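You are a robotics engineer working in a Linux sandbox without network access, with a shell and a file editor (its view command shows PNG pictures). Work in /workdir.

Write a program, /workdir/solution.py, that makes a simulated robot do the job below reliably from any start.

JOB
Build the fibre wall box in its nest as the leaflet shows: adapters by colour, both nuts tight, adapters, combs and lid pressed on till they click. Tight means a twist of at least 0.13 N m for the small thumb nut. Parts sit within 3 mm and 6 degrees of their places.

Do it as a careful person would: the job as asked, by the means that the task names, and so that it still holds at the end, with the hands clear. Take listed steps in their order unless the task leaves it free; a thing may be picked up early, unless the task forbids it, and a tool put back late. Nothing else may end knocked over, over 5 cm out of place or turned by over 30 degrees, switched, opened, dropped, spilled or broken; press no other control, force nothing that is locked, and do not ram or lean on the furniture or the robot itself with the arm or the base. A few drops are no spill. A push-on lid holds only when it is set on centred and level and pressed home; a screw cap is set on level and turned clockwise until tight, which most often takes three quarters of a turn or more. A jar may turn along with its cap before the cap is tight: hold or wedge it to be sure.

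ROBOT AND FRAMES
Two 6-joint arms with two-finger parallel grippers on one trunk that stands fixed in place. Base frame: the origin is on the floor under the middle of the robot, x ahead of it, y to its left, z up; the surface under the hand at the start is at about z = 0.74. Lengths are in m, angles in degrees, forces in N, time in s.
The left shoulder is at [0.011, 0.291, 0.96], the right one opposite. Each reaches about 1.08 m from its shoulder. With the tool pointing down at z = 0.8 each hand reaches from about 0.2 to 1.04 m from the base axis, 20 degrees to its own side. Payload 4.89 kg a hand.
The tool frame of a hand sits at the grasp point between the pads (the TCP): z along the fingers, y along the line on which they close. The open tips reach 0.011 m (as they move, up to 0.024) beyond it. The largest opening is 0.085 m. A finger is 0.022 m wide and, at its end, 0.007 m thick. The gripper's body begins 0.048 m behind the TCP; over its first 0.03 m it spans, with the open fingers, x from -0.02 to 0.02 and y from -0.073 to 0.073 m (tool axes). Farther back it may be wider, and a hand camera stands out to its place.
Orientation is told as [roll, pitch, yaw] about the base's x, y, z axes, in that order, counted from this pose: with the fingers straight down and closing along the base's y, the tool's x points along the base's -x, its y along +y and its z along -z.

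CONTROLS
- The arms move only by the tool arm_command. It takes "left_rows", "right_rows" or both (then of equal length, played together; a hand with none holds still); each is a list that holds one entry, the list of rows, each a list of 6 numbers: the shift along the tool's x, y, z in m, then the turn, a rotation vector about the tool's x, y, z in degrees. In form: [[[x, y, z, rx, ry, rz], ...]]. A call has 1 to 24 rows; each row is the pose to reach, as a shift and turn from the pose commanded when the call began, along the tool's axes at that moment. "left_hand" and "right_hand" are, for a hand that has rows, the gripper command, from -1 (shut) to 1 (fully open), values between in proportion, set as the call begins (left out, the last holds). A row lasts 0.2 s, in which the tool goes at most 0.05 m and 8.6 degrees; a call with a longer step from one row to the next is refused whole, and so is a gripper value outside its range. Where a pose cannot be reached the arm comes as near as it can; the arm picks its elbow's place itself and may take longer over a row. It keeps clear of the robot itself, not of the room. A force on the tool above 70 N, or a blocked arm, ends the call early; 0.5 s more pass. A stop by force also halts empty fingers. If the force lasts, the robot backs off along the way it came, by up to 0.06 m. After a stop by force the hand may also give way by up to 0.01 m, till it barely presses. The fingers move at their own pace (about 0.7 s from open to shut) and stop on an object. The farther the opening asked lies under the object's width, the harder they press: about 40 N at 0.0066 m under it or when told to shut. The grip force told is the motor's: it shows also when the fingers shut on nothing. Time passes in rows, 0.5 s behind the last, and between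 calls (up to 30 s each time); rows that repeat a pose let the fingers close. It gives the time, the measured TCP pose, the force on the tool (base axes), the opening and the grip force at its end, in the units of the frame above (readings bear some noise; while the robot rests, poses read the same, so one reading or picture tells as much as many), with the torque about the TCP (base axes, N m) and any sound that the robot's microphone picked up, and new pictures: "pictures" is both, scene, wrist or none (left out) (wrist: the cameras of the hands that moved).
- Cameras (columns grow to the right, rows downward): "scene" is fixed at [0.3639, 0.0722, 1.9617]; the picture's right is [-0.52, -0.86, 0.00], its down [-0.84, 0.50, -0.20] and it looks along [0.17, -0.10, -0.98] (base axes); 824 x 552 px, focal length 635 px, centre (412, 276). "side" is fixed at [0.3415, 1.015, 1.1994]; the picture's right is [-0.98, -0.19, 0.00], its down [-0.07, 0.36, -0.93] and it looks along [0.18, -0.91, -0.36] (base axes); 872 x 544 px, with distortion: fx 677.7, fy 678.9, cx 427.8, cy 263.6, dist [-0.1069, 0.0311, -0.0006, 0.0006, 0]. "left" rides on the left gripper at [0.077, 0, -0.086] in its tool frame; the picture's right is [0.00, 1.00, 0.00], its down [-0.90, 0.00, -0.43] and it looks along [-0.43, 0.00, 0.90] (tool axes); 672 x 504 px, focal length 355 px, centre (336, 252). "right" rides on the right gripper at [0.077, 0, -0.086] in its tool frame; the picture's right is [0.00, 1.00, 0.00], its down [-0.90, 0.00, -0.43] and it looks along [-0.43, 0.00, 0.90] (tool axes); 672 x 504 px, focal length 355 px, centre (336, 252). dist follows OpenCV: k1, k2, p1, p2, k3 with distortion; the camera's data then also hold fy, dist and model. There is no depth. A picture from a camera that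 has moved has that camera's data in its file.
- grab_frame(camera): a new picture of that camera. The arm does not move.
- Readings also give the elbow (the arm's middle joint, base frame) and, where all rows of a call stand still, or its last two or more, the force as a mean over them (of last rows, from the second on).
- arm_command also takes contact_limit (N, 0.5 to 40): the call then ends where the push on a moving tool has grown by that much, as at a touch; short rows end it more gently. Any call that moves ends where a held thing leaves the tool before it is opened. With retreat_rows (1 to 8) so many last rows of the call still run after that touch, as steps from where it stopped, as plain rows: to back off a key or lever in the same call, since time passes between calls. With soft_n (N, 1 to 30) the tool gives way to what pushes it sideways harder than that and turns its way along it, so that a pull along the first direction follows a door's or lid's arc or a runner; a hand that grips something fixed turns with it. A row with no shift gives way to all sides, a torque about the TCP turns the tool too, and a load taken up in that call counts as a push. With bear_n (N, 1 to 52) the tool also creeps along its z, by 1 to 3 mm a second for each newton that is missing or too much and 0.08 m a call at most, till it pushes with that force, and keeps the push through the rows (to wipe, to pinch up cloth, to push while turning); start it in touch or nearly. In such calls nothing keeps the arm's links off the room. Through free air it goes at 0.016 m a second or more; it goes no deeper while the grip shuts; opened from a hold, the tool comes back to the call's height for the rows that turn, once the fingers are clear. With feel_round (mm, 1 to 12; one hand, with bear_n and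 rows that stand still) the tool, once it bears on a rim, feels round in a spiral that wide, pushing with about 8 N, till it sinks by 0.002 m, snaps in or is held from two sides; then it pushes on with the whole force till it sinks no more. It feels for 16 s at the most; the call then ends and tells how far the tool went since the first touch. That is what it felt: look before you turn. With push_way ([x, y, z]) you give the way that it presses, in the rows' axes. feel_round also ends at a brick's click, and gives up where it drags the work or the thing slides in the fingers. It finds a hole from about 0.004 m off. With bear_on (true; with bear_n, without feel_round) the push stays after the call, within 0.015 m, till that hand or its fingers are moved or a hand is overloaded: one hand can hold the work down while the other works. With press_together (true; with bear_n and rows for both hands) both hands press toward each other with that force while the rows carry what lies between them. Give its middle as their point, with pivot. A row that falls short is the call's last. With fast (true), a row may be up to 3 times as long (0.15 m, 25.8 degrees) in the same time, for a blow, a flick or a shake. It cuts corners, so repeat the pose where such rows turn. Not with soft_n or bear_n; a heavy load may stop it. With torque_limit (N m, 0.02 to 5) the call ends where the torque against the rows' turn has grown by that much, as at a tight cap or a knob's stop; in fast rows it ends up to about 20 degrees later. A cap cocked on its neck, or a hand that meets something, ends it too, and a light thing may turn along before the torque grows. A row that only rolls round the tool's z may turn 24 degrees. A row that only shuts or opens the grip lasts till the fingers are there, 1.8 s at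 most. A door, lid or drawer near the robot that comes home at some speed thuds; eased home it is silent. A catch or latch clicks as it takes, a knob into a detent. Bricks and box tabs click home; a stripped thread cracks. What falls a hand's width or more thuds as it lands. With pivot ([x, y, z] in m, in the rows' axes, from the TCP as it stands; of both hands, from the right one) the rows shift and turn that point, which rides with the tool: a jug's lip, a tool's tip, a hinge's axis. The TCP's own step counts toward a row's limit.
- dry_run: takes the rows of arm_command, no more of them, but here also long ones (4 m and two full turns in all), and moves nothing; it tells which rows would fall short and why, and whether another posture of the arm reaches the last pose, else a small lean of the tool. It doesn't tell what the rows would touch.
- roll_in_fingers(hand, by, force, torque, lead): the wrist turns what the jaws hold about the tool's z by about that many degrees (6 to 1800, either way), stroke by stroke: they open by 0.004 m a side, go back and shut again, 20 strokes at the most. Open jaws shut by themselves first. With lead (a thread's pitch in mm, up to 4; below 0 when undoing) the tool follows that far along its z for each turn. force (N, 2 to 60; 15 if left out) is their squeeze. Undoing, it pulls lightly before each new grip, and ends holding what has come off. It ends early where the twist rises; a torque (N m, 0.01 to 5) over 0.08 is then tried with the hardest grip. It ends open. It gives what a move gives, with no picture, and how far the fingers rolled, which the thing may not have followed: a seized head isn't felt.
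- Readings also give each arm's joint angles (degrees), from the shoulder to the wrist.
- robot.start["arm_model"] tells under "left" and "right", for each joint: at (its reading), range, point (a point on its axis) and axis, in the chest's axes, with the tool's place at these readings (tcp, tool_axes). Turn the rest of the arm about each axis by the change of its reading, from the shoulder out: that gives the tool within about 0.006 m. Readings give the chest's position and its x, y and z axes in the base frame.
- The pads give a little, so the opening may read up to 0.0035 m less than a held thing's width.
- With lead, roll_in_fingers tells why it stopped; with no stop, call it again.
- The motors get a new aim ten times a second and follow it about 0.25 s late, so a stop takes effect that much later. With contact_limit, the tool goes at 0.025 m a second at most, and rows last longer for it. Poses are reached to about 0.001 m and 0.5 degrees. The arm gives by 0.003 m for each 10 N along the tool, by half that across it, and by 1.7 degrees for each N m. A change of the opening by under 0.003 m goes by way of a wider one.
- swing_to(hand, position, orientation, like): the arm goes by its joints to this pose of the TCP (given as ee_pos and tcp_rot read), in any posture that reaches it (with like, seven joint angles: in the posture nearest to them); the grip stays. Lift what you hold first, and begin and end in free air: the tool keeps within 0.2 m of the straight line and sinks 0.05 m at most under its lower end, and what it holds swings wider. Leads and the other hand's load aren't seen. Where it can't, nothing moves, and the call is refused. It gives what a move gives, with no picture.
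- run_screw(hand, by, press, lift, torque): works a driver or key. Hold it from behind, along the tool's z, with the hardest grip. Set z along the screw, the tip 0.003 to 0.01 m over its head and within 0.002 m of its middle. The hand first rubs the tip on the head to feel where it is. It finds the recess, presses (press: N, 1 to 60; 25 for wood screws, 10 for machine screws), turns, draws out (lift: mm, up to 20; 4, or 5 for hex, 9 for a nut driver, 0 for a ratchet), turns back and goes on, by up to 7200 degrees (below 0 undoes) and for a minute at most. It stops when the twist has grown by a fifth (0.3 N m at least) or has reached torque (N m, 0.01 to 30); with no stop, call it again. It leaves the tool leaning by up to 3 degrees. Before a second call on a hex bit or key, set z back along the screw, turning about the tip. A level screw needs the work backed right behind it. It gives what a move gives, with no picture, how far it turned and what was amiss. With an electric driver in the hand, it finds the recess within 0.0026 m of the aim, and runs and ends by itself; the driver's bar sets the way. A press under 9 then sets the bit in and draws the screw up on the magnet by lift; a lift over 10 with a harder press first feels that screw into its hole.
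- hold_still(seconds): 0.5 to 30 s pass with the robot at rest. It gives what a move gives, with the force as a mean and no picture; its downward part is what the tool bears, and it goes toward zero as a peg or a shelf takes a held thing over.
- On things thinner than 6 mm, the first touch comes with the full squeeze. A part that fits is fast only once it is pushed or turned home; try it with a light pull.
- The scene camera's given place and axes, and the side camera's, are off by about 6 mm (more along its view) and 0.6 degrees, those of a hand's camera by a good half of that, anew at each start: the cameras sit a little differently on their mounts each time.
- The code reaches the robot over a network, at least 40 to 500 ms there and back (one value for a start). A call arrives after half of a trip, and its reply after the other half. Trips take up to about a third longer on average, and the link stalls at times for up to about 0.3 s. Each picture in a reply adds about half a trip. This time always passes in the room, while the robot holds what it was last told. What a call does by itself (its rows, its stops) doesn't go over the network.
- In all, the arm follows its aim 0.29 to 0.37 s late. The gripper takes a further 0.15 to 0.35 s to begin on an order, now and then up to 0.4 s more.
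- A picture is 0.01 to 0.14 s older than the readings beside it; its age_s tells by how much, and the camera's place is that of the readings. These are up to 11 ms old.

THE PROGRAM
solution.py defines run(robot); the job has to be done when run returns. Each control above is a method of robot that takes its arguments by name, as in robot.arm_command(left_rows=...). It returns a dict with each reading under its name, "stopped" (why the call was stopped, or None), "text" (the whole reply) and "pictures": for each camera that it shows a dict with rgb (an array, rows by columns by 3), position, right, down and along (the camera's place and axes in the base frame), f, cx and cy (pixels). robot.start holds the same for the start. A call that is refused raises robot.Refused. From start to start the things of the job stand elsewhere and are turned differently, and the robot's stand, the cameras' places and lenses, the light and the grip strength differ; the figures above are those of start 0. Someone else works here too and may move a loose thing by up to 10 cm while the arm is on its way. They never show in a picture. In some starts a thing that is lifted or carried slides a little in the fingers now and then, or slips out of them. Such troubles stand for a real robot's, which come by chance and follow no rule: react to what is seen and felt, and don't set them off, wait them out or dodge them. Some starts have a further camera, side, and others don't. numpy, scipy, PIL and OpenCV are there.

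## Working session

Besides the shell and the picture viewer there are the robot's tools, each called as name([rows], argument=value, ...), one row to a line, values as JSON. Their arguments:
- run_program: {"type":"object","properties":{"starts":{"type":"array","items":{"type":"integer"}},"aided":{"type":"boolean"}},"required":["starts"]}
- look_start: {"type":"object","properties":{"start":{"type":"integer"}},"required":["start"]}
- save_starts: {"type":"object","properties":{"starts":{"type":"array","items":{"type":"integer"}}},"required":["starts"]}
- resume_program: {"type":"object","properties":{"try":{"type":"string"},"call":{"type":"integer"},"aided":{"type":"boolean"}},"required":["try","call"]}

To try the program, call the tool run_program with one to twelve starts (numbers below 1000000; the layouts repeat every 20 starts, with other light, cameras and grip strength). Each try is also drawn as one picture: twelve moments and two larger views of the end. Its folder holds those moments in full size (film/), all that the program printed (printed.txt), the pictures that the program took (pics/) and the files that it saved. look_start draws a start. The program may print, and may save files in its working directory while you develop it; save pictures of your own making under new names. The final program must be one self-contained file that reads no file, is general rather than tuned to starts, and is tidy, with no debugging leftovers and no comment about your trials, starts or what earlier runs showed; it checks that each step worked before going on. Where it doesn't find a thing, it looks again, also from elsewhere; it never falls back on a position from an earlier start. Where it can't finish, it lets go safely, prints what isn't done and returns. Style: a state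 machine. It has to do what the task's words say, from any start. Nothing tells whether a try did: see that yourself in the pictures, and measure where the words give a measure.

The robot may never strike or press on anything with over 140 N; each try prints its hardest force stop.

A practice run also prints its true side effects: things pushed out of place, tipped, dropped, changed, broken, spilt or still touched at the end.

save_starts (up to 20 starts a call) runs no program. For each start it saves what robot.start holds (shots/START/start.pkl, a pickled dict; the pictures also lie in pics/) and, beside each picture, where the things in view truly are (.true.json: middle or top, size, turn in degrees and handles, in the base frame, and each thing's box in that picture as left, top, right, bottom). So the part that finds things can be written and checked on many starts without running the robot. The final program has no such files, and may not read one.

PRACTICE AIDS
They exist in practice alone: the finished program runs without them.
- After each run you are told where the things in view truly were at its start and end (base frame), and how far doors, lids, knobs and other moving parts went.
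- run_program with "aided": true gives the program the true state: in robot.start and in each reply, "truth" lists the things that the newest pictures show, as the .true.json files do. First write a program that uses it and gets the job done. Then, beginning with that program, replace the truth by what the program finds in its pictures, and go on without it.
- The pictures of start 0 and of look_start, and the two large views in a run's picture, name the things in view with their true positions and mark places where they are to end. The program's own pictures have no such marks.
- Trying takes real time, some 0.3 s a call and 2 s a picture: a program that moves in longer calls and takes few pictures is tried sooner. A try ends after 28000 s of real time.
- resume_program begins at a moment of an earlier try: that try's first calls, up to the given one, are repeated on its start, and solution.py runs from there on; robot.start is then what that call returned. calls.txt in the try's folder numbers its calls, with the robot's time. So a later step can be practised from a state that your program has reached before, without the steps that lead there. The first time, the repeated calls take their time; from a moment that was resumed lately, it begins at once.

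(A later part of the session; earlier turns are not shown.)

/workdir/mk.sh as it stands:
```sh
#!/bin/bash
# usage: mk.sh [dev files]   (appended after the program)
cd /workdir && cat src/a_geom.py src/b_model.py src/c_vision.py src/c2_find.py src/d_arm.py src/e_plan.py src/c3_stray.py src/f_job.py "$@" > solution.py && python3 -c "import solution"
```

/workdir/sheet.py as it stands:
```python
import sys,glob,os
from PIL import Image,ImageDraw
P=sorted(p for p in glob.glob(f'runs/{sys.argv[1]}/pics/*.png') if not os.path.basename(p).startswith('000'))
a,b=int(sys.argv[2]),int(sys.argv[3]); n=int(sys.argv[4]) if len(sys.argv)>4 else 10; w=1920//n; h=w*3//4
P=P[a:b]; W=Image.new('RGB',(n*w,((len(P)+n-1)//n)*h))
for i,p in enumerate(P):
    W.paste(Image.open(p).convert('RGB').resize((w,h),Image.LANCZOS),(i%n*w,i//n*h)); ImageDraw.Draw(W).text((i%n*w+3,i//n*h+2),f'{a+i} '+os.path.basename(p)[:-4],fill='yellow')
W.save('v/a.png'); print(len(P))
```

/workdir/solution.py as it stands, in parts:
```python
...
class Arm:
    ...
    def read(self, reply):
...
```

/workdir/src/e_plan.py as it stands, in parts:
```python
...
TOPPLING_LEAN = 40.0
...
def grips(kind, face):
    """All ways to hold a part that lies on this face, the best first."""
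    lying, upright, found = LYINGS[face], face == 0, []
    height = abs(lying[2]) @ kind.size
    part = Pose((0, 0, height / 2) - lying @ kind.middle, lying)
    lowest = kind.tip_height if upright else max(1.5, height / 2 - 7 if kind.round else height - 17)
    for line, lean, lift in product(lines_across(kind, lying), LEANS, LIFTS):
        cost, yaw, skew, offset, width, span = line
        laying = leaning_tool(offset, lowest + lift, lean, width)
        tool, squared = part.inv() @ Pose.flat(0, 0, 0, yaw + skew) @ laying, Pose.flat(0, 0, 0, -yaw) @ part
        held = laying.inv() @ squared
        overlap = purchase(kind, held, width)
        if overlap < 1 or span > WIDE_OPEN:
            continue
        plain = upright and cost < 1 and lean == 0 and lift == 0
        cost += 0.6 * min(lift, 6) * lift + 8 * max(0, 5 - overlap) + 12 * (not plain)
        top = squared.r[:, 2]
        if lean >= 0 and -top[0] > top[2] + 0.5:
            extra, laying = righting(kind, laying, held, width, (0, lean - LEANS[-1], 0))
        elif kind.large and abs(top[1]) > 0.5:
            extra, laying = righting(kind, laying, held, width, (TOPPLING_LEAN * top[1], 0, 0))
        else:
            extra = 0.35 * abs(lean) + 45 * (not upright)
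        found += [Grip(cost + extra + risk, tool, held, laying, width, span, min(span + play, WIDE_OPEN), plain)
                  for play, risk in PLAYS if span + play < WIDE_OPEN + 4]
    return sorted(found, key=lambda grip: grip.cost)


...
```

```bash
cd /workdir; for s in 440 451 453 457; do echo == $s; grep -E "^FORCED|^HUNT|^Setback|astray|thud" runs/032_start$s/dev.txt | grep -v "forced drop" | sed -e 's/\[[^]]*\]//g' | cut -c1-120; done
```

```text
== 440
FORCED drop cassette 13 -4
HUNT cassette (np.True_, 46) 
  plan right  -90.0 67.5 False astray grip  151 90 lay 61 w 8.7 8.7 22.7 tool tilt 63
HUNT cassette (np.False_, 0) 
FORCED drop cassette cover 22 -11
HUNT cassette cover None 
HUNT cassette cover None 
HUNT cassette cover (np.True_, 48) 
  plan right  -88.3 67.4 False astray grip  151 90 lay 61 w 8.6 8.6 22.6 tool tilt 60
HUNT cassette cover (np.False_, 0) 
== 451
FORCED drop cassette 13 3
HUNT cassette (np.True_, 46) 
  plan right  90.0 67.6 False astray grip  0 90 lay 61 w 8.7 8.7 22.7 tool tilt 63
HUNT cassette (np.False_, 0) 
FORCED drop cassette cover 23 -9
HUNT cassette cover None 
HUNT cassette cover (np.True_, 50) 
  plan right  92.1 67.5 False astray grip  0 90 lay 61 w 8.6 8.6 22.6 tool tilt 59
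HUNT cassette cover (np.False_, 0) 
== 453
FORCED drop cassette 14 10
HUNT cassette (np.True_, 54) 
  plan right  -90.1 67.6 False astray grip  151 90 lay 54 w 8.7 8.7 22.7 tool tilt 52
HUNT cassette (np.False_, 0) 
Setback in CARRY: the part has slid in the fingers
HUNT cassette (np.False_, 0) 
FORCED drop cassette cover 21 4
HUNT cassette cover (np.True_, 46) 
  plan left  88.1 67.9 False astray grip  0 90 lay 45 w 8.6 8.6 22.6 tool tilt 50
HUNT cassette cover (np.False_, 0) 
== 457
FORCED drop cassette 13 -8
HUNT cassette (np.True_, 54) 
  plan right  -89.9 67.6 False astray grip  151 90 lay 54 w 8.7 8.7 22.7 tool tilt 52
HUNT cassette (np.False_, 0) 
FORCED drop cassette cover 25 -4
HUNT cassette cover None 
HUNT cassette cover None 
HUNT cassette cover (np.True_, 40) 
  plan right  -89.6 67.5 False astray grip  151 90 lay 54 w 8.6 8.6 22.6 tool tilt 59
HUNT cassette cover (np.False_, 0) 
```

```bash
cd /workdir && python3 - <<'EOF'
def sub(f,a,b):
    s=open(f).read(); assert s.count(a)==1,(f,a,s.count(a)); open(f,'w').write(s.replace(a,b))
sub('src/e_plan.py','''(TOPPLING_LEAN * top[1], 0, 0))
''','''(TOPPLING_LEAN * top[1], 0, 0))
            extra += 0.35 * abs(lean)
''')
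EOF
./mk.sh && cp solution.py v/sol_033.py && rm -rf v/src_033 && cp -r src v/src_033
awk 'length>120' solution.py | wc -l; wc -l solution.py; grep -nE "open\(|pickle|truth|debug|TODO|start [0-9]|trial|FORCED" solution.py; grep -n "print(" solution.py; grep -n "#" solution.py; python3 -m pyflakes solution.py 2>&1 | head; head -14 solution.py
```

```text
0
1967 solution.py
1595:                print(f"Setback in {state.name}: {why}")
1598:                print(f"Can't go on: {why}")
1600:        print("Not done: " + ", ".join(s.name for s in self.to_do) if self.to_do else "The box is built.")
1877:                print(f"{self.step.name}: tightened to {twist} N m after {turns:.1f} turns")
28:# ---------------------------------------------------------------- geometry
197:# ---------------------------------------------------------------- the hand and its pictures
331:# ---------------------------------------------------------------- the box and its parts
493:# ---------------------------------------------------------------- seeing
686:# ---------------------------------------------------------------- finding the parts
849:# ---------------------------------------------------------------- the arms
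1043:# ---------------------------------------------------------------- what stands where
1153:# ---------------------------------------------------------------- planning
1374:# ---------------------------------------------------------------- finding a part that fell
1534:# ---------------------------------------------------------------- the job
1602:    # ---- moving and looking
1722:    # ---- states
python3.13: No module named pyflakes
"""Builds the fibre wall box in its nest, part by part in the leaflet's order.

The hand cameras survey the bench and are calibrated on the box, whose shape is known like those of
the parts. The state machine Job then takes each part through

    APPROACH -> GRASP -> CARRY -> INSERT -> (SCREW) -> RELEASE -> (PRESS) -> CHECK.

A part that can't be fitted as it is held goes to SET_ASIDE and is taken anew. One that is missing
is looked for in SEARCH. A failed check leads to RECOVER. If a part slipped out over the box, INSPECT
looks into its guides, and RESUME goes on with it from there. LEAVE ends with the hands clear.

Lengths are in mm and angles in degrees; Arm and View convert from the robot's metres.
"""
```

run_program(starts=[324,325,326,327,328,329,330,331,332,333,334,335])

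```text
start 324: the program ran to its end; ended at 1011 s after 404 calls; force stops 0; side effects: none; picture: runs/033_start324/film.png
truly, at the start (base frame, m): cable grommet middle [0.631, -0.398, 0.747], turned 154.0 degrees; cable grommet middle [0.768, -0.335, 0.747], turned -23.0 degrees; fibre spool middle [0.877, -0.459, 0.747], turned -124.0 degrees; fibre spool middle [0.677, -0.164, 0.747], turned 12.0 degrees; splitter module middle [0.941, -0.296, 0.746], turned 104.0 degrees; cable clamp bar middle [0.567, 0.005, 0.744], turned -69.0 degrees; white splice cassette middle [0.848, -0.287, 0.744], turned -94.0 degrees; cassette cover middle [0.911, -0.052, 0.744], turned -87.0 degrees; blue adapter middle [0.775, -0.158, 0.745], turned 176.0 degrees; blue adapter middle [0.703, -0.342, 0.745], turned -83.0 degrees; green adapter middle [0.735, -0.429, 0.745], turned -121.0 degrees; green adapter middle [0.78, -0.246, 0.745], turned 140.0 degrees; small thumb nut middle [0.533, 0.199, 0.746], turned 80.0 degrees; small thumb nut middle [0.568, 0.31, 0.746], turned -26.0 degrees; splice comb middle [0.648, -0.246, 0.745], turned 35.0 degrees; splice comb middle [0.654, -0.33, 0.745], turned -167.0 degrees
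truly, at the end (base frame, m): cable grommet middle [0.664, 0.037, 0.757], turned -90.0 degrees; cable grommet middle [0.663, 0.071, 0.757], turned 90.0 degrees; fibre spool middle [0.784, -0.077, 0.757], turned -34.0 degrees; fibre spool middle [0.783, 0.067, 0.757], turned 12.0 degrees; splitter module middle [0.783, -0.005, 0.756], turned -90.0 degrees; cable clamp bar middle [0.698, 0.054, 0.76], turned -90.0 degrees; white splice cassette middle [0.783, -0.005, 0.769], turned -90.0 degrees; cassette cover middle [0.783, -0.005, 0.778], turned -90.0 degrees; blue adapter middle [0.697, -0.041, 0.761], turned -90.0 degrees; blue adapter middle [0.697, -0.017, 0.761], turned -90.0 degrees; green adapter middle [0.698, -0.089, 0.761], turned -90.0 degrees; green adapter middle [0.698, -0.065, 0.761], turned -90.0 degrees; small thumb nut middle [0.697, 0.025, 0.77], turned -28.0 degrees; small thumb nut middle [0.697, 0.083, 0.77], turned -46.0 degrees; splice comb middle [0.783, -0.033, 0.774], turned 89.0 degrees; splice comb middle [0.784, 0.023, 0.774], turned 90.0 degrees
thumb nut 1: tightened to 0.18 N m after 6.0 turns
thumb nut 2: tightened to 0.18 N m after 6.0 turns
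Setback in CARRY: the part has slid in the fingers
The box is built.

start 325: the program ran to its end; ended at 1007 s after 395 calls; force stops 0; side effects: none; picture: runs/033_start325/film.png
truly, at the start (base frame, m): cable grommet middle [0.737, -0.174, 0.747], turned -38.0 degrees; cable grommet middle [0.965, -0.444, 0.747], turned -43.0 degrees; fibre spool middle [0.779, -0.42, 0.747], turned 138.0 degrees; fibre spool middle [0.938, -0.083, 0.747], turned -164.0 degrees; splitter module middle [0.676, -0.425, 0.746], turned -62.0 degrees; cable clamp bar middle [0.675, 0.39, 0.744], turned 112.0 degrees; white splice cassette middle [0.936, -0.303, 0.744], turned 49.0 degrees; cassette cover middle [0.96, 0.049, 0.744], turned -66.0 degrees; blue adapter middle [0.807, -0.188, 0.745], turned -145.0 degrees; blue adapter middle [0.748, -0.298, 0.745], turned -83.0 degrees; green adapter middle [0.63, -0.29, 0.745], turned -175.0 degrees; green adapter middle [0.866, -0.163, 0.745], turned -58.0 degrees; small thumb nut middle [0.508, 0.215, 0.746], turned 134.0 degrees; small thumb nut middle [0.658, 0.249, 0.746], turned 121.0 degrees; splice comb middle [0.651, -0.236, 0.745], turned -151.0 degrees; splice comb middle [0.617, -0.36, 0.745], turned 3.0 degrees
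truly, at the end (base frame, m): cable grommet middle [0.714, 0.037, 0.757], turned -89.0 degrees; cable grommet middle [0.714, 0.071, 0.757], turned 90.0 degrees; fibre spool middle [0.833, 0.067, 0.757], turned 48.0 degrees; fibre spool middle [0.833, -0.077, 0.757], turned -75.0 degrees; splitter module middle [0.833, -0.005, 0.756], turned 90.0 degrees; cable clamp bar middle [0.747, 0.053, 0.76], turned 90.0 degrees; white splice cassette middle [0.833, -0.005, 0.769], turned 90.0 degrees; cassette cover middle [0.833, -0.005, 0.778], turned -90.0 degrees; blue adapter middle [0.747, -0.017, 0.761], turned -90.0 degrees; blue adapter middle [0.747, -0.041, 0.761], turned -90.0 degrees; green adapter middle [0.747, -0.065, 0.761], turned -90.0 degrees; green adapter middle [0.747, -0.089, 0.761], turned -90.0 degrees; small thumb nut middle [0.747, 0.025, 0.77], turned -152.0 degrees; small thumb nut middle [0.747, 0.083, 0.77], turned 105.0 degrees; splice comb middle [0.833, -0.033, 0.774], turned -90.0 degrees; splice comb middle [0.833, 0.023, 0.774], turned -90.0 degrees
thumb nut 1: tightened to 0.18 N m after 6.0 turns
thumb nut 2: tightened to 0.18 N m after 6.0 turns
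The box is built.

start 326: the program ran to its end; ended at 1096 s after 476 calls; force stops 0; side effects: none; picture: runs/033_start326/film.png
truly, at the start (base frame, m): cable grommet middle [0.626, 0.042, 0.747], turned 99.0 degrees; cable grommet middle [0.618, -0.416, 0.747], turned -64.0 degrees; fibre spool middle [0.619, -0.057, 0.747], turned 13.0 degrees; fibre spool middle [0.661, -0.271, 0.747], turned 176.0 degrees; splitter module middle [0.53, -0.055, 0.746], turned -71.0 degrees; cable clamp bar middle [0.64, 0.504, 0.744], turned 9.0 degrees; white splice cassette middle [0.866, -0.251, 0.744], turned -104.0 degrees; cassette cover middle [0.894, -0.016, 0.744], turned -88.0 degrees; blue adapter middle [0.781, -0.161, 0.745], turned -156.0 degrees; blue adapter middle [0.628, -0.211, 0.745], turned -149.0 degrees; green adapter middle [0.764, -0.322, 0.745], turned 18.0 degrees; green adapter middle [0.571, -0.138, 0.745], turned -104.0 degrees; small thumb nut middle [0.553, 0.341, 0.746], turned -74.0 degrees; small thumb nut middle [0.475, 0.427, 0.746], turned 27.0 degrees; splice comb middle [0.574, -0.196, 0.745], turned 68.0 degrees; splice comb middle [0.578, -0.29, 0.745], turned 132.0 degrees
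truly, at the end (base frame, m): cable grommet middle [0.663, 0.086, 0.757], turned 90.0 degrees; cable grommet middle [0.664, 0.121, 0.757], turned 91.0 degrees; fibre spool middle [0.784, 0.116, 0.757], turned -77.0 degrees; fibre spool middle [0.783, -0.027, 0.757], turned -94.0 degrees; splitter module middle [0.783, 0.044, 0.756], turned 90.0 degrees; cable clamp bar middle [0.698, 0.104, 0.76], turned -90.0 degrees; white splice cassette middle [0.783, 0.044, 0.769], turned -90.0 degrees; cassette cover middle [0.783, 0.044, 0.778], turned -90.0 degrees; blue adapter middle [0.697, 0.033, 0.761], turned -89.0 degrees; blue adapter middle [0.697, 0.009, 0.761], turned -90.0 degrees; green adapter middle [0.697, -0.039, 0.761], turned 90.0 degrees; green adapter middle [0.697, -0.015, 0.761], turned -90.0 degrees; small thumb nut middle [0.697, 0.075, 0.77], turned -92.0 degrees; small thumb nut middle [0.697, 0.133, 0.77], turned -7.0 degrees; splice comb middle [0.783, 0.072, 0.774], turned 90.0 degrees; splice comb middle [0.783, 0.016, 0.774], turned -89.0 degrees
Setback in CARRY: stopped in row 15 (right hand): the held thing left the tool; the commanded pose is now the measured one
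thumb nut 1: tightened to 0.18 N m after 6.0 turns
thumb nut 2: tightened to 0.18 N m after 6.0 turns
Setback in CARRY: the part has slid in the fingers
Setback in CARRY: the part has slid in the fingers
The box is built.

start 327: the program ran to its end; ended at 901 s after 403 calls; force stops 0; side effects: none; picture: runs/033_start327/film.png
truly, at the start (base frame, m): cable grommet middle [0.563, 0.006, 0.747], turned -107.0 degrees; cable grommet middle [0.641, -0.255, 0.747], turned -101.0 degrees; fibre spool middle [0.608, -0.145, 0.747], turned -133.0 degrees; fibre spool middle [0.817, -0.454, 0.747], turned 163.0 degrees; splitter module middle [0.713, -0.361, 0.746], turned -6.0 degrees; cable clamp bar middle [0.798, 0.154, 0.744], turned -141.0 degrees; white splice cassette middle [0.978, -0.327, 0.744], turned -9.0 degrees; cassette cover middle [0.895, -0.138, 0.744], turned -80.0 degrees; blue adapter middle [0.772, -0.175, 0.745], turned 155.0 degrees; blue adapter middle [0.73, -0.31, 0.745], turned -103.0 degrees; green adapter middle [0.679, -0.457, 0.745], turned -80.0 degrees; green adapter middle [0.704, -0.144, 0.745], turned -89.0 degrees; small thumb nut middle [0.676, 0.197, 0.746], turned 34.0 degrees; small thumb nut middle [0.612, 0.277, 0.746], turned 37.0 degrees; splice comb middle [0.533, -0.179, 0.745], turned 154.0 degrees; splice comb middle [0.564, -0.251, 0.745], turned -31.0 degrees
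truly, at the end (base frame, m): cable grommet middle [0.664, 0.037, 0.757], turned 90.0 degrees; cable grommet middle [0.663, 0.071, 0.757], turned 91.0 degrees; fibre spool middle [0.783, 0.067, 0.757], turned -58.0 degrees; fibre spool middle [0.783, -0.077, 0.757], turned 164.0 degrees; splitter module middle [0.783, -0.005, 0.756], turned 90.0 degrees; cable clamp bar middle [0.698, 0.053, 0.76], turned 90.0 degrees; white splice cassette middle [0.782, -0.005, 0.769], turned 90.0 degrees; cassette cover middle [0.783, -0.005, 0.778], turned 90.0 degrees; blue adapter middle [0.697, -0.041, 0.761], turned -91.0 degrees; blue adapter middle [0.697, -0.017, 0.761], turned -91.0 degrees; green adapter middle [0.697, -0.065, 0.761], turned -91.0 degrees; green adapter middle [0.697, -0.089, 0.761], turned -90.0 degrees; small thumb nut middle [0.697, 0.025, 0.77], turned 108.0 degrees; small thumb nut middle [0.697, 0.083, 0.77], turned 20.0 degrees; splice comb middle [0.782, 0.023, 0.774], turned 89.0 degrees; splice comb middle [0.782, -0.033, 0.774], turned -90.0 degrees
thumb nut 1: tightened to 0.18 N m after 6.0 turns
thumb nut 2: tightened to 0.18 N m after 6.0 turns
Setback in APPROACH: the splitter is not where it was
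The box is built.

start 328: the program ran to its end; ended at 939 s after 358 calls; force stops 0; side effects: none; picture: runs/033_start328/film.png
truly, at the start (base frame, m): cable grommet middle [0.856, -0.139, 0.747], turned -135.0 degrees; cable grommet middle [0.511, -0.361, 0.747], turned -154.0 degrees; fibre spool middle [0.793, -0.454, 0.747], turned 111.0 degrees; fibre spool middle [0.485, -0.055, 0.747], turned 10.0 degrees; splitter module middle [0.735, -0.345, 0.746], turned -109.0 degrees; cable clamp bar middle [0.495, 0.362, 0.744], turned 33.0 degrees; white splice cassette middle [0.811, -0.291, 0.744], turned -88.0 degrees; cassette cover middle [0.842, 0.022, 0.744], turned -99.0 degrees; blue adapter middle [0.598, -0.156, 0.745], turned -87.0 degrees; blue adapter middle [0.557, -0.319, 0.745], turned -128.0 degrees; green adapter middle [0.558, -0.373, 0.745], turned -94.0 degrees; green adapter middle [0.704, -0.225, 0.745], turned -35.0 degrees; small thumb nut middle [0.515, 0.284, 0.746], turned 32.0 degrees; small thumb nut middle [0.657, 0.473, 0.746], turned -178.0 degrees; splice comb middle [0.548, -0.252, 0.745], turned 7.0 degrees; splice comb middle [0.616, -0.336, 0.745], turned -171.0 degrees
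truly, at the end (base frame, m): cable grommet middle [0.614, 0.071, 0.757], turned -90.0 degrees; cable grommet middle [0.614, 0.037, 0.757], turned -90.0 degrees; fibre spool middle [0.733, -0.076, 0.757], turned -161.0 degrees; fibre spool middle [0.733, 0.068, 0.757], turned 10.0 degrees; splitter module middle [0.734, -0.005, 0.756], turned -90.0 degrees; cable clamp bar middle [0.647, 0.054, 0.76], turned -90.0 degrees; white splice cassette middle [0.733, -0.005, 0.769], turned -90.0 degrees; cassette cover middle [0.733, -0.005, 0.778], turned -90.0 degrees; blue adapter middle [0.647, -0.017, 0.761], turned -90.0 degrees; blue adapter middle [0.647, -0.041, 0.761], turned -90.0 degrees; green adapter middle [0.647, -0.065, 0.761], turned -90.0 degrees; green adapter middle [0.648, -0.089, 0.761], turned 90.0 degrees; small thumb nut middle [0.647, 0.025, 0.77], turned 105.0 degrees; small thumb nut middle [0.647, 0.083, 0.77], turned 159.0 degrees; splice comb middle [0.733, 0.023, 0.774], turned -89.0 degrees; splice comb middle [0.733, -0.033, 0.774], turned -90.0 degrees
thumb nut 1: tightened to 0.18 N m after 6.0 turns
thumb nut 2: tightened to 0.18 N m after 6.0 turns
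The box is built.

start 329: the program ran to its end; ended at 895 s after 398 calls; force stops 0; side effects: none; picture: runs/033_start329/film.png
truly, at the start (base frame, m): cable grommet middle [0.602, -0.268, 0.747], turned -31.0 degrees; cable grommet middle [0.593, -0.045, 0.747], turned -137.0 degrees; fibre spool middle [0.931, -0.23, 0.747], turned 54.0 degrees; fibre spool middle [0.857, -0.262, 0.747], turned -168.0 degrees; splitter module middle [0.804, -0.52, 0.746], turned 41.0 degrees; cable clamp bar middle [0.616, -0.11, 0.744], turned 155.0 degrees; white splice cassette middle [0.833, -0.373, 0.744], turned 179.0 degrees; cassette cover middle [0.936, -0.091, 0.744], turned 85.0 degrees; blue adapter middle [0.81, -0.206, 0.745], turned -104.0 degrees; blue adapter middle [0.695, -0.266, 0.745], turned -76.0 degrees; green adapter middle [0.801, -0.437, 0.745], turned -112.0 degrees; green adapter middle [0.802, -0.148, 0.745], turned -149.0 degrees; small thumb nut middle [0.541, 0.149, 0.746], turned 85.0 degrees; small thumb nut middle [0.613, 0.402, 0.746], turned -63.0 degrees; splice comb middle [0.52, -0.271, 0.745], turned 66.0 degrees; splice comb middle [0.587, -0.313, 0.745], turned 129.0 degrees
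truly, at the end (base frame, m): cable grommet middle [0.713, 0.072, 0.757], turned 90.0 degrees; cable grommet middle [0.714, 0.038, 0.757], turned 90.0 degrees; fibre spool middle [0.833, -0.077, 0.757], turned 143.0 degrees; fibre spool middle [0.832, 0.068, 0.757], turned 104.0 degrees; splitter module middle [0.833, -0.004, 0.756], turned 90.0 degrees; cable clamp bar middle [0.747, 0.055, 0.76], turned -90.0 degrees; white splice cassette middle [0.833, -0.004, 0.769], turned -90.0 degrees; cassette cover middle [0.832, -0.005, 0.778], turned 90.0 degrees; blue adapter middle [0.747, -0.016, 0.761], turned -90.0 degrees; blue adapter middle [0.747, -0.04, 0.761], turned -90.0 degrees; green adapter middle [0.747, -0.064, 0.761], turned -91.0 degrees; green adapter middle [0.747, -0.088, 0.761], turned -90.0 degrees; small thumb nut middle [0.747, 0.026, 0.77], turned -22.0 degrees; small thumb nut middle [0.747, 0.084, 0.77], turned -82.0 degrees; splice comb middle [0.833, -0.032, 0.774], turned 90.0 degrees; splice comb middle [0.833, 0.024, 0.774], turned 90.0 degrees
thumb nut 1: tightened to 0.18 N m after 6.0 turns
thumb nut 2: tightened to 0.18 N m after 6.0 turns
The box is built.

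start 330: the program ran to its end; ended at 962 s after 430 calls; force stops 0; side effects: none; picture: runs/033_start330/film.png
truly, at the start (base frame, m): cable grommet middle [0.902, -0.368, 0.747], turned -139.0 degrees; cable grommet middle [0.601, -0.077, 0.747], turned 82.0 degrees; fibre spool middle [0.737, -0.408, 0.747], turned 93.0 degrees; fibre spool middle [0.793, -0.155, 0.747], turned -38.0 degrees; splitter module middle [0.545, -0.322, 0.746], turned -16.0 degrees; cable clamp bar middle [0.571, 0.217, 0.744], turned 85.0 degrees; white splice cassette middle [0.906, -0.243, 0.744], turned -90.0 degrees; cassette cover middle [0.906, 0.064, 0.744], turned -91.0 degrees; blue adapter middle [0.724, -0.097, 0.745], turned 101.0 degrees; blue adapter middle [0.646, -0.258, 0.745], turned 110.0 degrees; green adapter middle [0.771, -0.327, 0.745], turned -117.0 degrees; green adapter middle [0.703, -0.163, 0.745], turned -35.0 degrees; small thumb nut middle [0.533, 0.3, 0.746], turned 96.0 degrees; small thumb nut middle [0.519, 0.357, 0.746], turned 112.0 degrees; splice comb middle [0.567, -0.153, 0.745], turned 86.0 degrees; splice comb middle [0.623, -0.194, 0.745], turned -7.0 degrees
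truly, at the end (base frame, m): cable grommet middle [0.664, 0.121, 0.757], turned -90.0 degrees; cable grommet middle [0.663, 0.087, 0.757], turned 90.0 degrees; fibre spool middle [0.783, -0.027, 0.757], turned -176.0 degrees; fibre spool middle [0.783, 0.117, 0.757], turned -38.0 degrees; splitter module middle [0.782, 0.045, 0.756], turned 90.0 degrees; cable clamp bar middle [0.697, 0.103, 0.76], turned 90.0 degrees; white splice cassette middle [0.782, 0.045, 0.769], turned -90.0 degrees; cassette cover middle [0.783, 0.045, 0.778], turned 90.0 degrees; blue adapter middle [0.697, 0.009, 0.761], turned 91.0 degrees; blue adapter middle [0.697, 0.033, 0.761], turned -90.0 degrees; green adapter middle [0.697, -0.015, 0.761], turned -90.0 degrees; green adapter middle [0.697, -0.039, 0.761], turned 90.0 degrees; small thumb nut middle [0.697, 0.075, 0.77], turned 87.0 degrees; small thumb nut middle [0.697, 0.133, 0.77], turned 93.0 degrees; splice comb middle [0.783, 0.017, 0.774], turned 90.0 degrees; splice comb middle [0.782, 0.073, 0.774], turned -90.0 degrees
Setback in CARRY: the part has slid in the fingers
thumb nut 1: tightened to 0.18 N m after 6.0 turns
thumb nut 2: tightened to 0.18 N m after 6.0 turns
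Setback in CARRY: stopped in row 12 (right hand): the held thing left the tool; the commanded pose is now the measured one
The box is built.

start 331: the program ran to its end; ended at 866 s after 388 calls; force stops 0; side effects: none; picture: runs/033_start331/film.png
truly, at the start (base frame, m): cable grommet middle [0.826, -0.249, 0.747], turned 112.0 degrees; cable grommet middle [0.944, -0.303, 0.747], turned -139.0 degrees; fibre spool middle [0.65, -0.206, 0.747], turned -89.0 degrees; fibre spool middle [0.552, -0.436, 0.747], turned 40.0 degrees; splitter module middle [0.802, -0.341, 0.746], turned 109.0 degrees; cable clamp bar middle [0.492, 0.272, 0.744], turned 119.0 degrees; white splice cassette middle [0.932, -0.395, 0.744], turned 17.0 degrees; cassette cover middle [0.884, -0.188, 0.744], turned -91.0 degrees; blue adapter middle [0.758, -0.226, 0.745], turned -62.0 degrees; blue adapter middle [0.729, -0.331, 0.745], turned -128.0 degrees; green adapter middle [0.592, -0.353, 0.745], turned -117.0 degrees; green adapter middle [0.642, -0.295, 0.745], turned -81.0 degrees; small thumb nut middle [0.507, 0.155, 0.746], turned 166.0 degrees; small thumb nut middle [0.714, 0.397, 0.746], turned 139.0 degrees; splice comb middle [0.535, -0.291, 0.745], turned 23.0 degrees; splice comb middle [0.631, -0.429, 0.745], turned -168.0 degrees
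truly, at the end (base frame, m): cable grommet middle [0.664, 0.021, 0.757], turned 91.0 degrees; cable grommet middle [0.664, -0.013, 0.757], turned -90.0 degrees; fibre spool middle [0.783, 0.018, 0.757], turned -90.0 degrees; fibre spool middle [0.784, -0.126, 0.757], turned 131.0 degrees; splitter module middle [0.783, -0.054, 0.756], turned -90.0 degrees; cable clamp bar middle [0.697, 0.004, 0.76], turned 90.0 degrees; white splice cassette middle [0.783, -0.055, 0.769], turned 90.0 degrees; cassette cover middle [0.784, -0.054, 0.778], turned -90.0 degrees; blue adapter middle [0.698, -0.091, 0.761], turned -90.0 degrees; blue adapter middle [0.698, -0.067, 0.761], turned -90.0 degrees; green adapter middle [0.698, -0.115, 0.761], turned -90.0 degrees; green adapter middle [0.698, -0.139, 0.761], turned -90.0 degrees; small thumb nut middle [0.698, -0.025, 0.77], turned -121.0 degrees; small thumb nut middle [0.697, 0.033, 0.77], turned 120.0 degrees; splice comb middle [0.783, -0.083, 0.774], turned 89.0 degrees; splice comb middle [0.783, -0.027, 0.774], turned 91.0 degrees
thumb nut 1: tightened to 0.18 N m after 6.0 turns
thumb nut 2: tightened to 0.18 N m after 6.0 turns
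Setback in APPROACH: the cassette is not where it was
Setback in CARRY: the part has slid in the fingers
The box is built.

start 332: the program ran to its end; ended at 926 s after 382 calls; force stops 0; side effects: none; picture: runs/033_start332/film.png
truly, at the start (base frame, m): cable grommet middle [0.512, 0.042, 0.747], turned -85.0 degrees; cable grommet middle [0.787, -0.226, 0.747], turned 126.0 degrees; fibre spool middle [0.715, -0.162, 0.747], turned 53.0 degrees; fibre spool middle [0.647, -0.426, 0.747], turned 130.0 degrees; splitter module middle [0.511, -0.153, 0.746], turned -24.0 degrees; cable clamp bar middle [0.389, 0.305, 0.744], turned -35.0 degrees; white splice cassette middle [0.871, -0.321, 0.744], turned 162.0 degrees; cassette cover middle [0.803, 0.051, 0.744], turned -99.0 degrees; blue adapter middle [0.623, -0.121, 0.745], turned -110.0 degrees; blue adapter middle [0.574, -0.293, 0.745], turned -176.0 degrees; green adapter middle [0.73, -0.264, 0.745], turned 1.0 degrees; green adapter middle [0.725, -0.097, 0.745], turned -3.0 degrees; small thumb nut middle [0.612, 0.396, 0.746], turned 162.0 degrees; small thumb nut middle [0.496, 0.386, 0.746], turned -163.0 degrees; splice comb middle [0.523, -0.227, 0.745], turned 165.0 degrees; splice comb middle [0.448, -0.373, 0.745], turned 2.0 degrees
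truly, at the end (base frame, m): cable grommet middle [0.564, 0.087, 0.757], turned -90.0 degrees; cable grommet middle [0.564, 0.122, 0.757], turned -90.0 degrees; fibre spool middle [0.684, 0.117, 0.757], turned 53.0 degrees; fibre spool middle [0.684, -0.026, 0.757], turned -48.0 degrees; splitter module middle [0.683, 0.046, 0.756], turned -90.0 degrees; cable clamp bar middle [0.597, 0.104, 0.76], turned -90.0 degrees; white splice cassette middle [0.684, 0.046, 0.769], turned -90.0 degrees; cassette cover middle [0.684, 0.046, 0.778], turned -90.0 degrees; blue adapter middle [0.598, 0.034, 0.761], turned -90.0 degrees; blue adapter middle [0.598, 0.01, 0.761], turned -90.0 degrees; green adapter middle [0.598, -0.014, 0.761], turned 90.0 degrees; small thumb nut middle [0.598, 0.075, 0.77], turned 147.0 degrees; small thumb nut middle [0.598, 0.133, 0.77], turned -180.0 degrees; splice comb middle [0.684, 0.074, 0.774], turned 89.0 degrees; splice comb middle [0.684, 0.018, 0.774], turned 90.0 degrees; wall box lid middle [0.648, 0.046, 0.79], turned -90.0 degrees
thumb nut 1: tightened to 0.18 N m after 6.0 turns
thumb nut 2: tightened to 0.18 N m after 6.0 turns
The box is built.

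start 333: the program ran to its end; ended at 1097 s after 473 calls; force stops 0; side effects: none; picture: runs/033_start333/film.png
truly, at the start (base frame, m): cable grommet middle [0.651, -0.29, 0.747], turned 168.0 degrees; cable grommet middle [0.616, -0.321, 0.747], turned 179.0 degrees; fibre spool middle [0.996, -0.275, 0.747], turned -117.0 degrees; fibre spool middle [0.661, -0.14, 0.747], turned 8.0 degrees; splitter module middle [0.767, -0.41, 0.746], turned -156.0 degrees; cable clamp bar middle [0.536, 0.107, 0.744], turned 119.0 degrees; white splice cassette middle [0.869, -0.344, 0.744], turned 92.0 degrees; cassette cover middle [0.899, 0.039, 0.744], turned 95.0 degrees; blue adapter middle [0.819, -0.171, 0.745], turned 150.0 degrees; blue adapter middle [0.769, -0.235, 0.745], turned -106.0 degrees; green adapter middle [0.782, -0.323, 0.745], turned -29.0 degrees; green adapter middle [0.696, -0.197, 0.745], turned -102.0 degrees; small thumb nut middle [0.658, 0.211, 0.746], turned 44.0 degrees; small thumb nut middle [0.647, 0.29, 0.746], turned 172.0 degrees; splice comb middle [0.605, -0.251, 0.745], turned 173.0 degrees; splice comb middle [0.545, -0.251, 0.745], turned 154.0 degrees
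truly, at the end (base frame, m): cable grommet middle [0.664, 0.088, 0.757], turned -89.0 degrees; cable grommet middle [0.664, 0.121, 0.757], turned -89.0 degrees; fibre spool middle [0.783, -0.027, 0.757], turned -21.0 degrees; fibre spool middle [0.783, 0.118, 0.757], turned 8.0 degrees; splitter module middle [0.784, 0.046, 0.756], turned -90.0 degrees; cable clamp bar middle [0.697, 0.104, 0.76], turned 90.0 degrees; white splice cassette middle [0.783, 0.046, 0.769], turned 90.0 degrees; cassette cover middle [0.784, 0.045, 0.778], turned -90.0 degrees; blue adapter middle [0.697, 0.009, 0.761], turned -90.0 degrees; blue adapter middle [0.697, 0.033, 0.761], turned -89.0 degrees; green adapter middle [0.697, -0.039, 0.761], turned 90.0 degrees; green adapter middle [0.697, -0.015, 0.761], turned 90.0 degrees; small thumb nut middle [0.697, 0.075, 0.77], turned 118.0 degrees; small thumb nut middle [0.697, 0.133, 0.77], turned 155.0 degrees; splice comb middle [0.784, 0.018, 0.774], turned 90.0 degrees; splice comb middle [0.783, 0.074, 0.774], turned 91.0 degrees
Setback in CARRY: the part has slid in the fingers
Setback in CARRY: stopped in row 15 (right hand): the held thing left the tool; the commanded pose is now the measured one
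Setback in CARRY: the part has slid in the fingers
Setback in GRASP: the fingers closed to 0 mm, not on the clamp bar
thumb nut 1: tightened to 0.18 N m after 6.0 turns
thumb nut 2: tightened to 0.18 N m after 6.0 turns
Setback in CARRY: the part has slid in the fingers
The box is built.

start 334: the program ran to its end; ended at 810 s after 390 calls; force stops 0; side effects: none; picture: runs/033_start334/film.png
truly, at the start (base frame, m): cable grommet middle [0.67, -0.263, 0.747], turned -104.0 degrees; cable grommet middle [0.804, -0.4, 0.747], turned -77.0 degrees; fibre spool middle [0.559, -0.116, 0.747], turned 75.0 degrees; fibre spool middle [0.831, -0.333, 0.747], turned -9.0 degrees; splitter module middle [0.54, -0.268, 0.746], turned -6.0 degrees; cable clamp bar middle [0.612, 0.072, 0.744], turned 64.0 degrees; white splice cassette middle [0.975, -0.282, 0.744], turned -35.0 degrees; cassette cover middle [0.912, -0.004, 0.744], turned 81.0 degrees; blue adapter middle [0.694, -0.142, 0.745], turned 155.0 degrees; blue adapter middle [0.76, -0.259, 0.745], turned -128.0 degrees; green adapter middle [0.839, -0.277, 0.745], turned -97.0 degrees; green adapter middle [0.843, -0.179, 0.745], turned -81.0 degrees; small thumb nut middle [0.543, 0.17, 0.746], turned 2.0 degrees; small thumb nut middle [0.542, 0.3, 0.746], turned -55.0 degrees; splice comb middle [0.552, -0.216, 0.745], turned -93.0 degrees; splice comb middle [0.691, -0.435, 0.745], turned -157.0 degrees
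truly, at the end (base frame, m): cable grommet middle [0.664, 0.087, 0.757], turned -90.0 degrees; cable grommet middle [0.664, 0.121, 0.757], turned -90.0 degrees; fibre spool middle [0.783, 0.117, 0.757], turned 75.0 degrees; fibre spool middle [0.783, -0.027, 0.757], turned 81.0 degrees; splitter module middle [0.783, 0.045, 0.756], turned 90.0 degrees; cable clamp bar middle [0.698, 0.104, 0.76], turned 90.0 degrees; white splice cassette middle [0.783, 0.046, 0.769], turned 90.0 degrees; cassette cover middle [0.783, 0.045, 0.778], turned 90.0 degrees; blue adapter middle [0.697, 0.009, 0.761], turned -90.0 degrees; blue adapter middle [0.697, 0.033, 0.761], turned -90.0 degrees; green adapter middle [0.698, -0.015, 0.761], turned -90.0 degrees; green adapter middle [0.698, -0.039, 0.761], turned -90.0 degrees; small thumb nut middle [0.697, 0.075, 0.77], turned -104.0 degrees; small thumb nut middle [0.697, 0.133, 0.77], turned -76.0 degrees; splice comb middle [0.783, 0.074, 0.774], turned -90.0 degrees; splice comb middle [0.783, 0.018, 0.774], turned -90.0 degrees
thumb nut 1: tightened to 0.18 N m after 6.0 turns
thumb nut 2: tightened to 0.18 N m after 6.0 turns
The box is built.

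start 335: the program ran to its end; ended at 1894 s after 776 calls; force stops 0; side effects: none; picture: runs/033_start335/film.png
truly, at the start (base frame, m): cable grommet middle [0.565, -0.085, 0.747], turned -103.0 degrees; cable grommet middle [0.564, -0.023, 0.747], turned -73.0 degrees; fibre spool middle [0.471, -0.021, 0.747], turned 153.0 degrees; fibre spool middle [0.728, -0.166, 0.747], turned -81.0 degrees; splitter module middle [0.485, -0.283, 0.746], turned 21.0 degrees; cable clamp bar middle [0.685, 0.21, 0.744], turned 134.0 degrees; white splice cassette middle [0.842, -0.348, 0.744], turned 121.0 degrees; cassette cover middle [0.853, 0.119, 0.744], turned -77.0 degrees; blue adapter middle [0.728, -0.11, 0.745], turned -66.0 degrees; blue adapter middle [0.715, -0.25, 0.745], turned -114.0 degrees; green adapter middle [0.648, -0.361, 0.745], turned -147.0 degrees; green adapter middle [0.652, -0.185, 0.745], turned 50.0 degrees; small thumb nut middle [0.518, 0.274, 0.746], turned -113.0 degrees; small thumb nut middle [0.551, 0.335, 0.746], turned 104.0 degrees; splice comb middle [0.586, -0.168, 0.745], turned 113.0 degrees; splice comb middle [0.598, -0.276, 0.745], turned 125.0 degrees
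truly, at the end (base frame, m): cable grommet middle [0.614, 0.122, 0.757], turned 90.0 degrees; cable grommet middle [0.614, 0.088, 0.757], turned -90.0 degrees; fibre spool middle [0.734, 0.117, 0.757], turned 153.0 degrees; fibre spool middle [0.734, -0.026, 0.757], turned -81.0 degrees; splitter module middle [0.734, 0.046, 0.756], turned 90.0 degrees; cable clamp bar middle [0.648, 0.105, 0.76], turned 90.0 degrees; white splice cassette middle [0.733, 0.045, 0.769], turned 90.0 degrees; cassette cover middle [0.538, 0.046, 0.744], turned -90.0 degrees; blue adapter middle [0.647, 0.009, 0.761], turned -89.0 degrees; blue adapter middle [0.647, 0.033, 0.761], turned -89.0 degrees; green adapter middle [0.647, -0.039, 0.761], turned -90.0 degrees; green adapter middle [0.647, -0.015, 0.761], turned 89.0 degrees; small thumb nut middle [0.647, 0.075, 0.77], turned -125.0 degrees; small thumb nut middle [0.647, 0.133, 0.77], turned 86.0 degrees; splice comb middle [0.733, 0.073, 0.774], turned 90.0 degrees; splice comb middle [0.733, 0.017, 0.774], turned 91.0 degrees
Setback in CARRY: the part has slid in the fingers
Setback in APPROACH: the blue adapter is not where it was
thumb nut 1: tightened to 0.18 N m after 6.0 turns
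thumb nut 2: tightened to 0.18 N m after 6.0 turns
Setback in CARRY: the part has slid in the fingers
Setback in CARRY: the part has slid in the fingers
Setback in CARRY: the part has slid in the fingers
Setback in CARRY: the part has slid in the fingers
Setback in CARRY: the part has slid in the fingers
Setback in CARRY: the part has slid in the fingers
Setback in CARRY: the part has slid in the fingers
Setback in CARRY: the part has slid in the fingers
Setback in CARRY: the part has slid in the fingers
Setback in CARRY: the part has slid in the fingers
Setback in CARRY: the part has slid in the fingers
Setback in CARRY: the part has slid in the fingers
Setback in CARRY: the part has slid in the fingers
Setback in CARRY: the part has slid in the fingers
Setback in CARRY: the part has slid in the fingers
Setback in CARRY: the part has slid in the fingers
Setback in CARRY: the part has slid in the fingers
Can't go on: too many attempts at one step
Not done: cassette cover, lid
```

```bash
cd /workdir; cat clean.py; ls runs/033_start335/pics/*.png | wc -l; ls runs/033_start335/pics/*.png | tail -24 | xargs -n1 basename | tr '\n' ' '; tail -42 runs/033_start335/calls.txt | cut -c1-130 | head -12; cat $(ls runs/033_start335/pics/*.json | tail -1)
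```

```text
# offline replay of the survey of a CLEAN run (no log.pkl): views from pics/*.json
from lib import *
exec(open('src/f_job.py').read())
np.set_printoptions(precision=1,suppress=True,linewidth=200)
_e=pickle.load(open('runs/018_start90/log.pkl','rb'))[0]
_v=View(dict(_e['pic'],rgb=np.zeros((504,672,3),np.uint8)))
MOUNT=Pose(*_e['tool']).inv()@_v.told
def files(run):
    F=[f for f in glob.glob(f'runs/{run}/pics/*.png') if '/000_' not in f]
    return sorted(F,key=lambda f:int(f.split('/')[-1].split('_')[0]))
def cview(f,me,opening=85.):
    pic=dict(json.load(open(f[:-4]+'.json')),rgb=cv2.imread(f)[...,::-1]); told=View(pic).told
    return View(pic,me,opening,told@MOUNT.inv())
def hand(f): return f.split('_')[-1][:-4]
SUP=[]; _fb=fit_box
def _fit_box(*a):
    r=_fb(*a); SUP.append(r[1]); return r
import lib; lib.fit_box=_fit_box
def replay(run):
    F=files(run); ME={'left':np.zeros(6),'right':np.zeros(6)}
    V=[cview(f,ME[hand(f)]) for f in F[:16]]
    B={}; S={}; N=[]; VV={'left':V[:3],'right':V[3:6]}; T={h:bench_tone(VV[h]) for h in VV}; nest=find_nest(VV,T)
    for h,a,c in (('left',V[:3],V[6:11]),('right',V[3:6],V[11:16])):
        SUP.clear(); B[h]=calibrate(c,T[h],nest); S[h]=max(SUP); N.append(len(SUP))
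    charts=[Chart(v,T[hand(f)],B[hand(f)].p[2]) for v,f in zip(V[:6],F)]
    sc=Scene(B['left'],Bench(charts,B['left']))
    for c in charts: sc.update(c)
    kinds=[s.kind for s in STEPS]; miss={k.name for k in kinds if len(sc.parts(k))!=kinds.count(k)}
    return dict(N=N,S=S,nest=nest,F=F,ME=ME,B=B,T=T,charts=charts,scene=sc,missing=miss)
if __name__=='__main__':
    for d in sorted(sum([glob.glob('runs/'+a+'*') for a in sys.argv[1:]],[])):
        r=replay(d[5:]); print(d,r['missing'],r['N'],{h:round(s,2) for h,s in r['S'].items()},len(r['scene'].loose),flush=True)
211
764_left.png 766_left.png 768_left.png 770_left.png 774_left.png 777_left.png 786_left.png 789_left.png 791_left.png 793_left.png 795_left.png 799_left.png 802_left.png 810_left.png 813_left.png 815_left.png 818_left.png 820_left.png 824_left.png 827_left.png 835_left.png 838_left.png 840_left.png 842_left.png 735 1784.2 s arm_command
736 1785.2 s arm_command
737 1786.3 s arm_command
738 1788.8 s arm_command
739 1791.5 s arm_command
740 1792.8 s arm_command
741 1794.4 s arm_command
742 1800.0 s arm_command
743 1802.6 s arm_command
744 1803.5 s arm_command
745 1809.2 s arm_command
746 1810.7 s arm_command
{"position": [0.5135, -0.0261, 0.9661], "right": [-0.9409, 0.3387, -0.0016], "down": [0.3052, 0.8497, 0.4301], "along": [0.147, 0.4042, -0.9028], "f": 355.3, "cx": 336.0, "cy": 252.0, "age_s": 0.024}
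```

```bash
cd /workdir && python3 sheet.py 033_start335 -15 1000 5
```

```text
15
```

View /workdir/v/a.png

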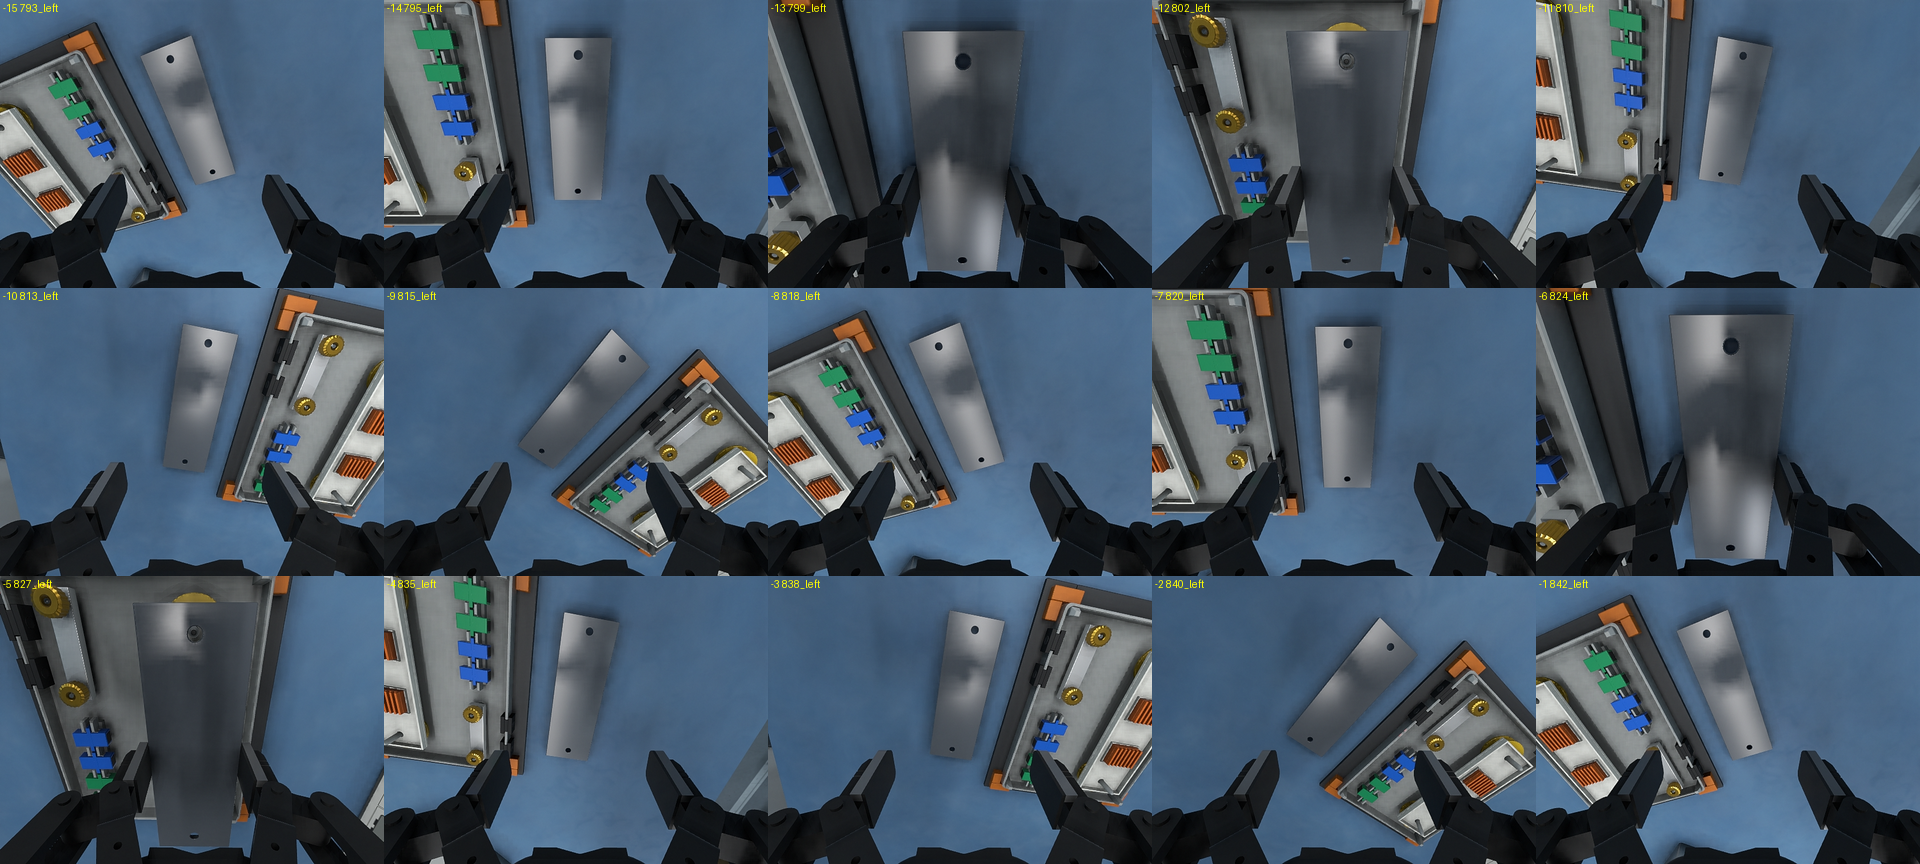

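```bash
cd /workdir && grep -l "has_slid\|likeness" t*.py; cat t49.py | head -50; ls runs | cut -c1-3 | uniq -c | tail -12 | tr '\n' ' '; ls v/*.pkl
```

```text
t13.py
t48.py
from lib import *
ims=[]
for r in ('029_start419','029_start403'):
    L=load(r); g=[e for e in L if e['tag']=='inspect grommet 1'][:4]
    for e in g:
        v=view_of(e); seat=Pose(*e['box'])@STEPS[0].seat; u,w=np.int32(v.project(seat.p+(0,0,7)))
        im=cv2.imread(e['file']); im=cv2.copyMakeBorder(im,80,80,80,80,0)[w+20:w+140,u+20:u+140]; ims.append(cv2.resize(im,None,fx=4,fy=4,interpolation=cv2.INTER_CUBIC))
    print([(np.round(np.array(t['centre'])*1000),t['yaw'],t.get('tilt')) for t in things(g[0]) if 'grom' in t['name']],seat.p)
montage(ims,4)
     10 016      12 017      12 018       8 019      12 021      12 027      12 028       8 029       8 030       8 031       4 032      12 033 v/hunts.pkl
v/miss1000.pkl
v/miss1050.pkl
v/scenes.pkl
v/shade.pkl
```

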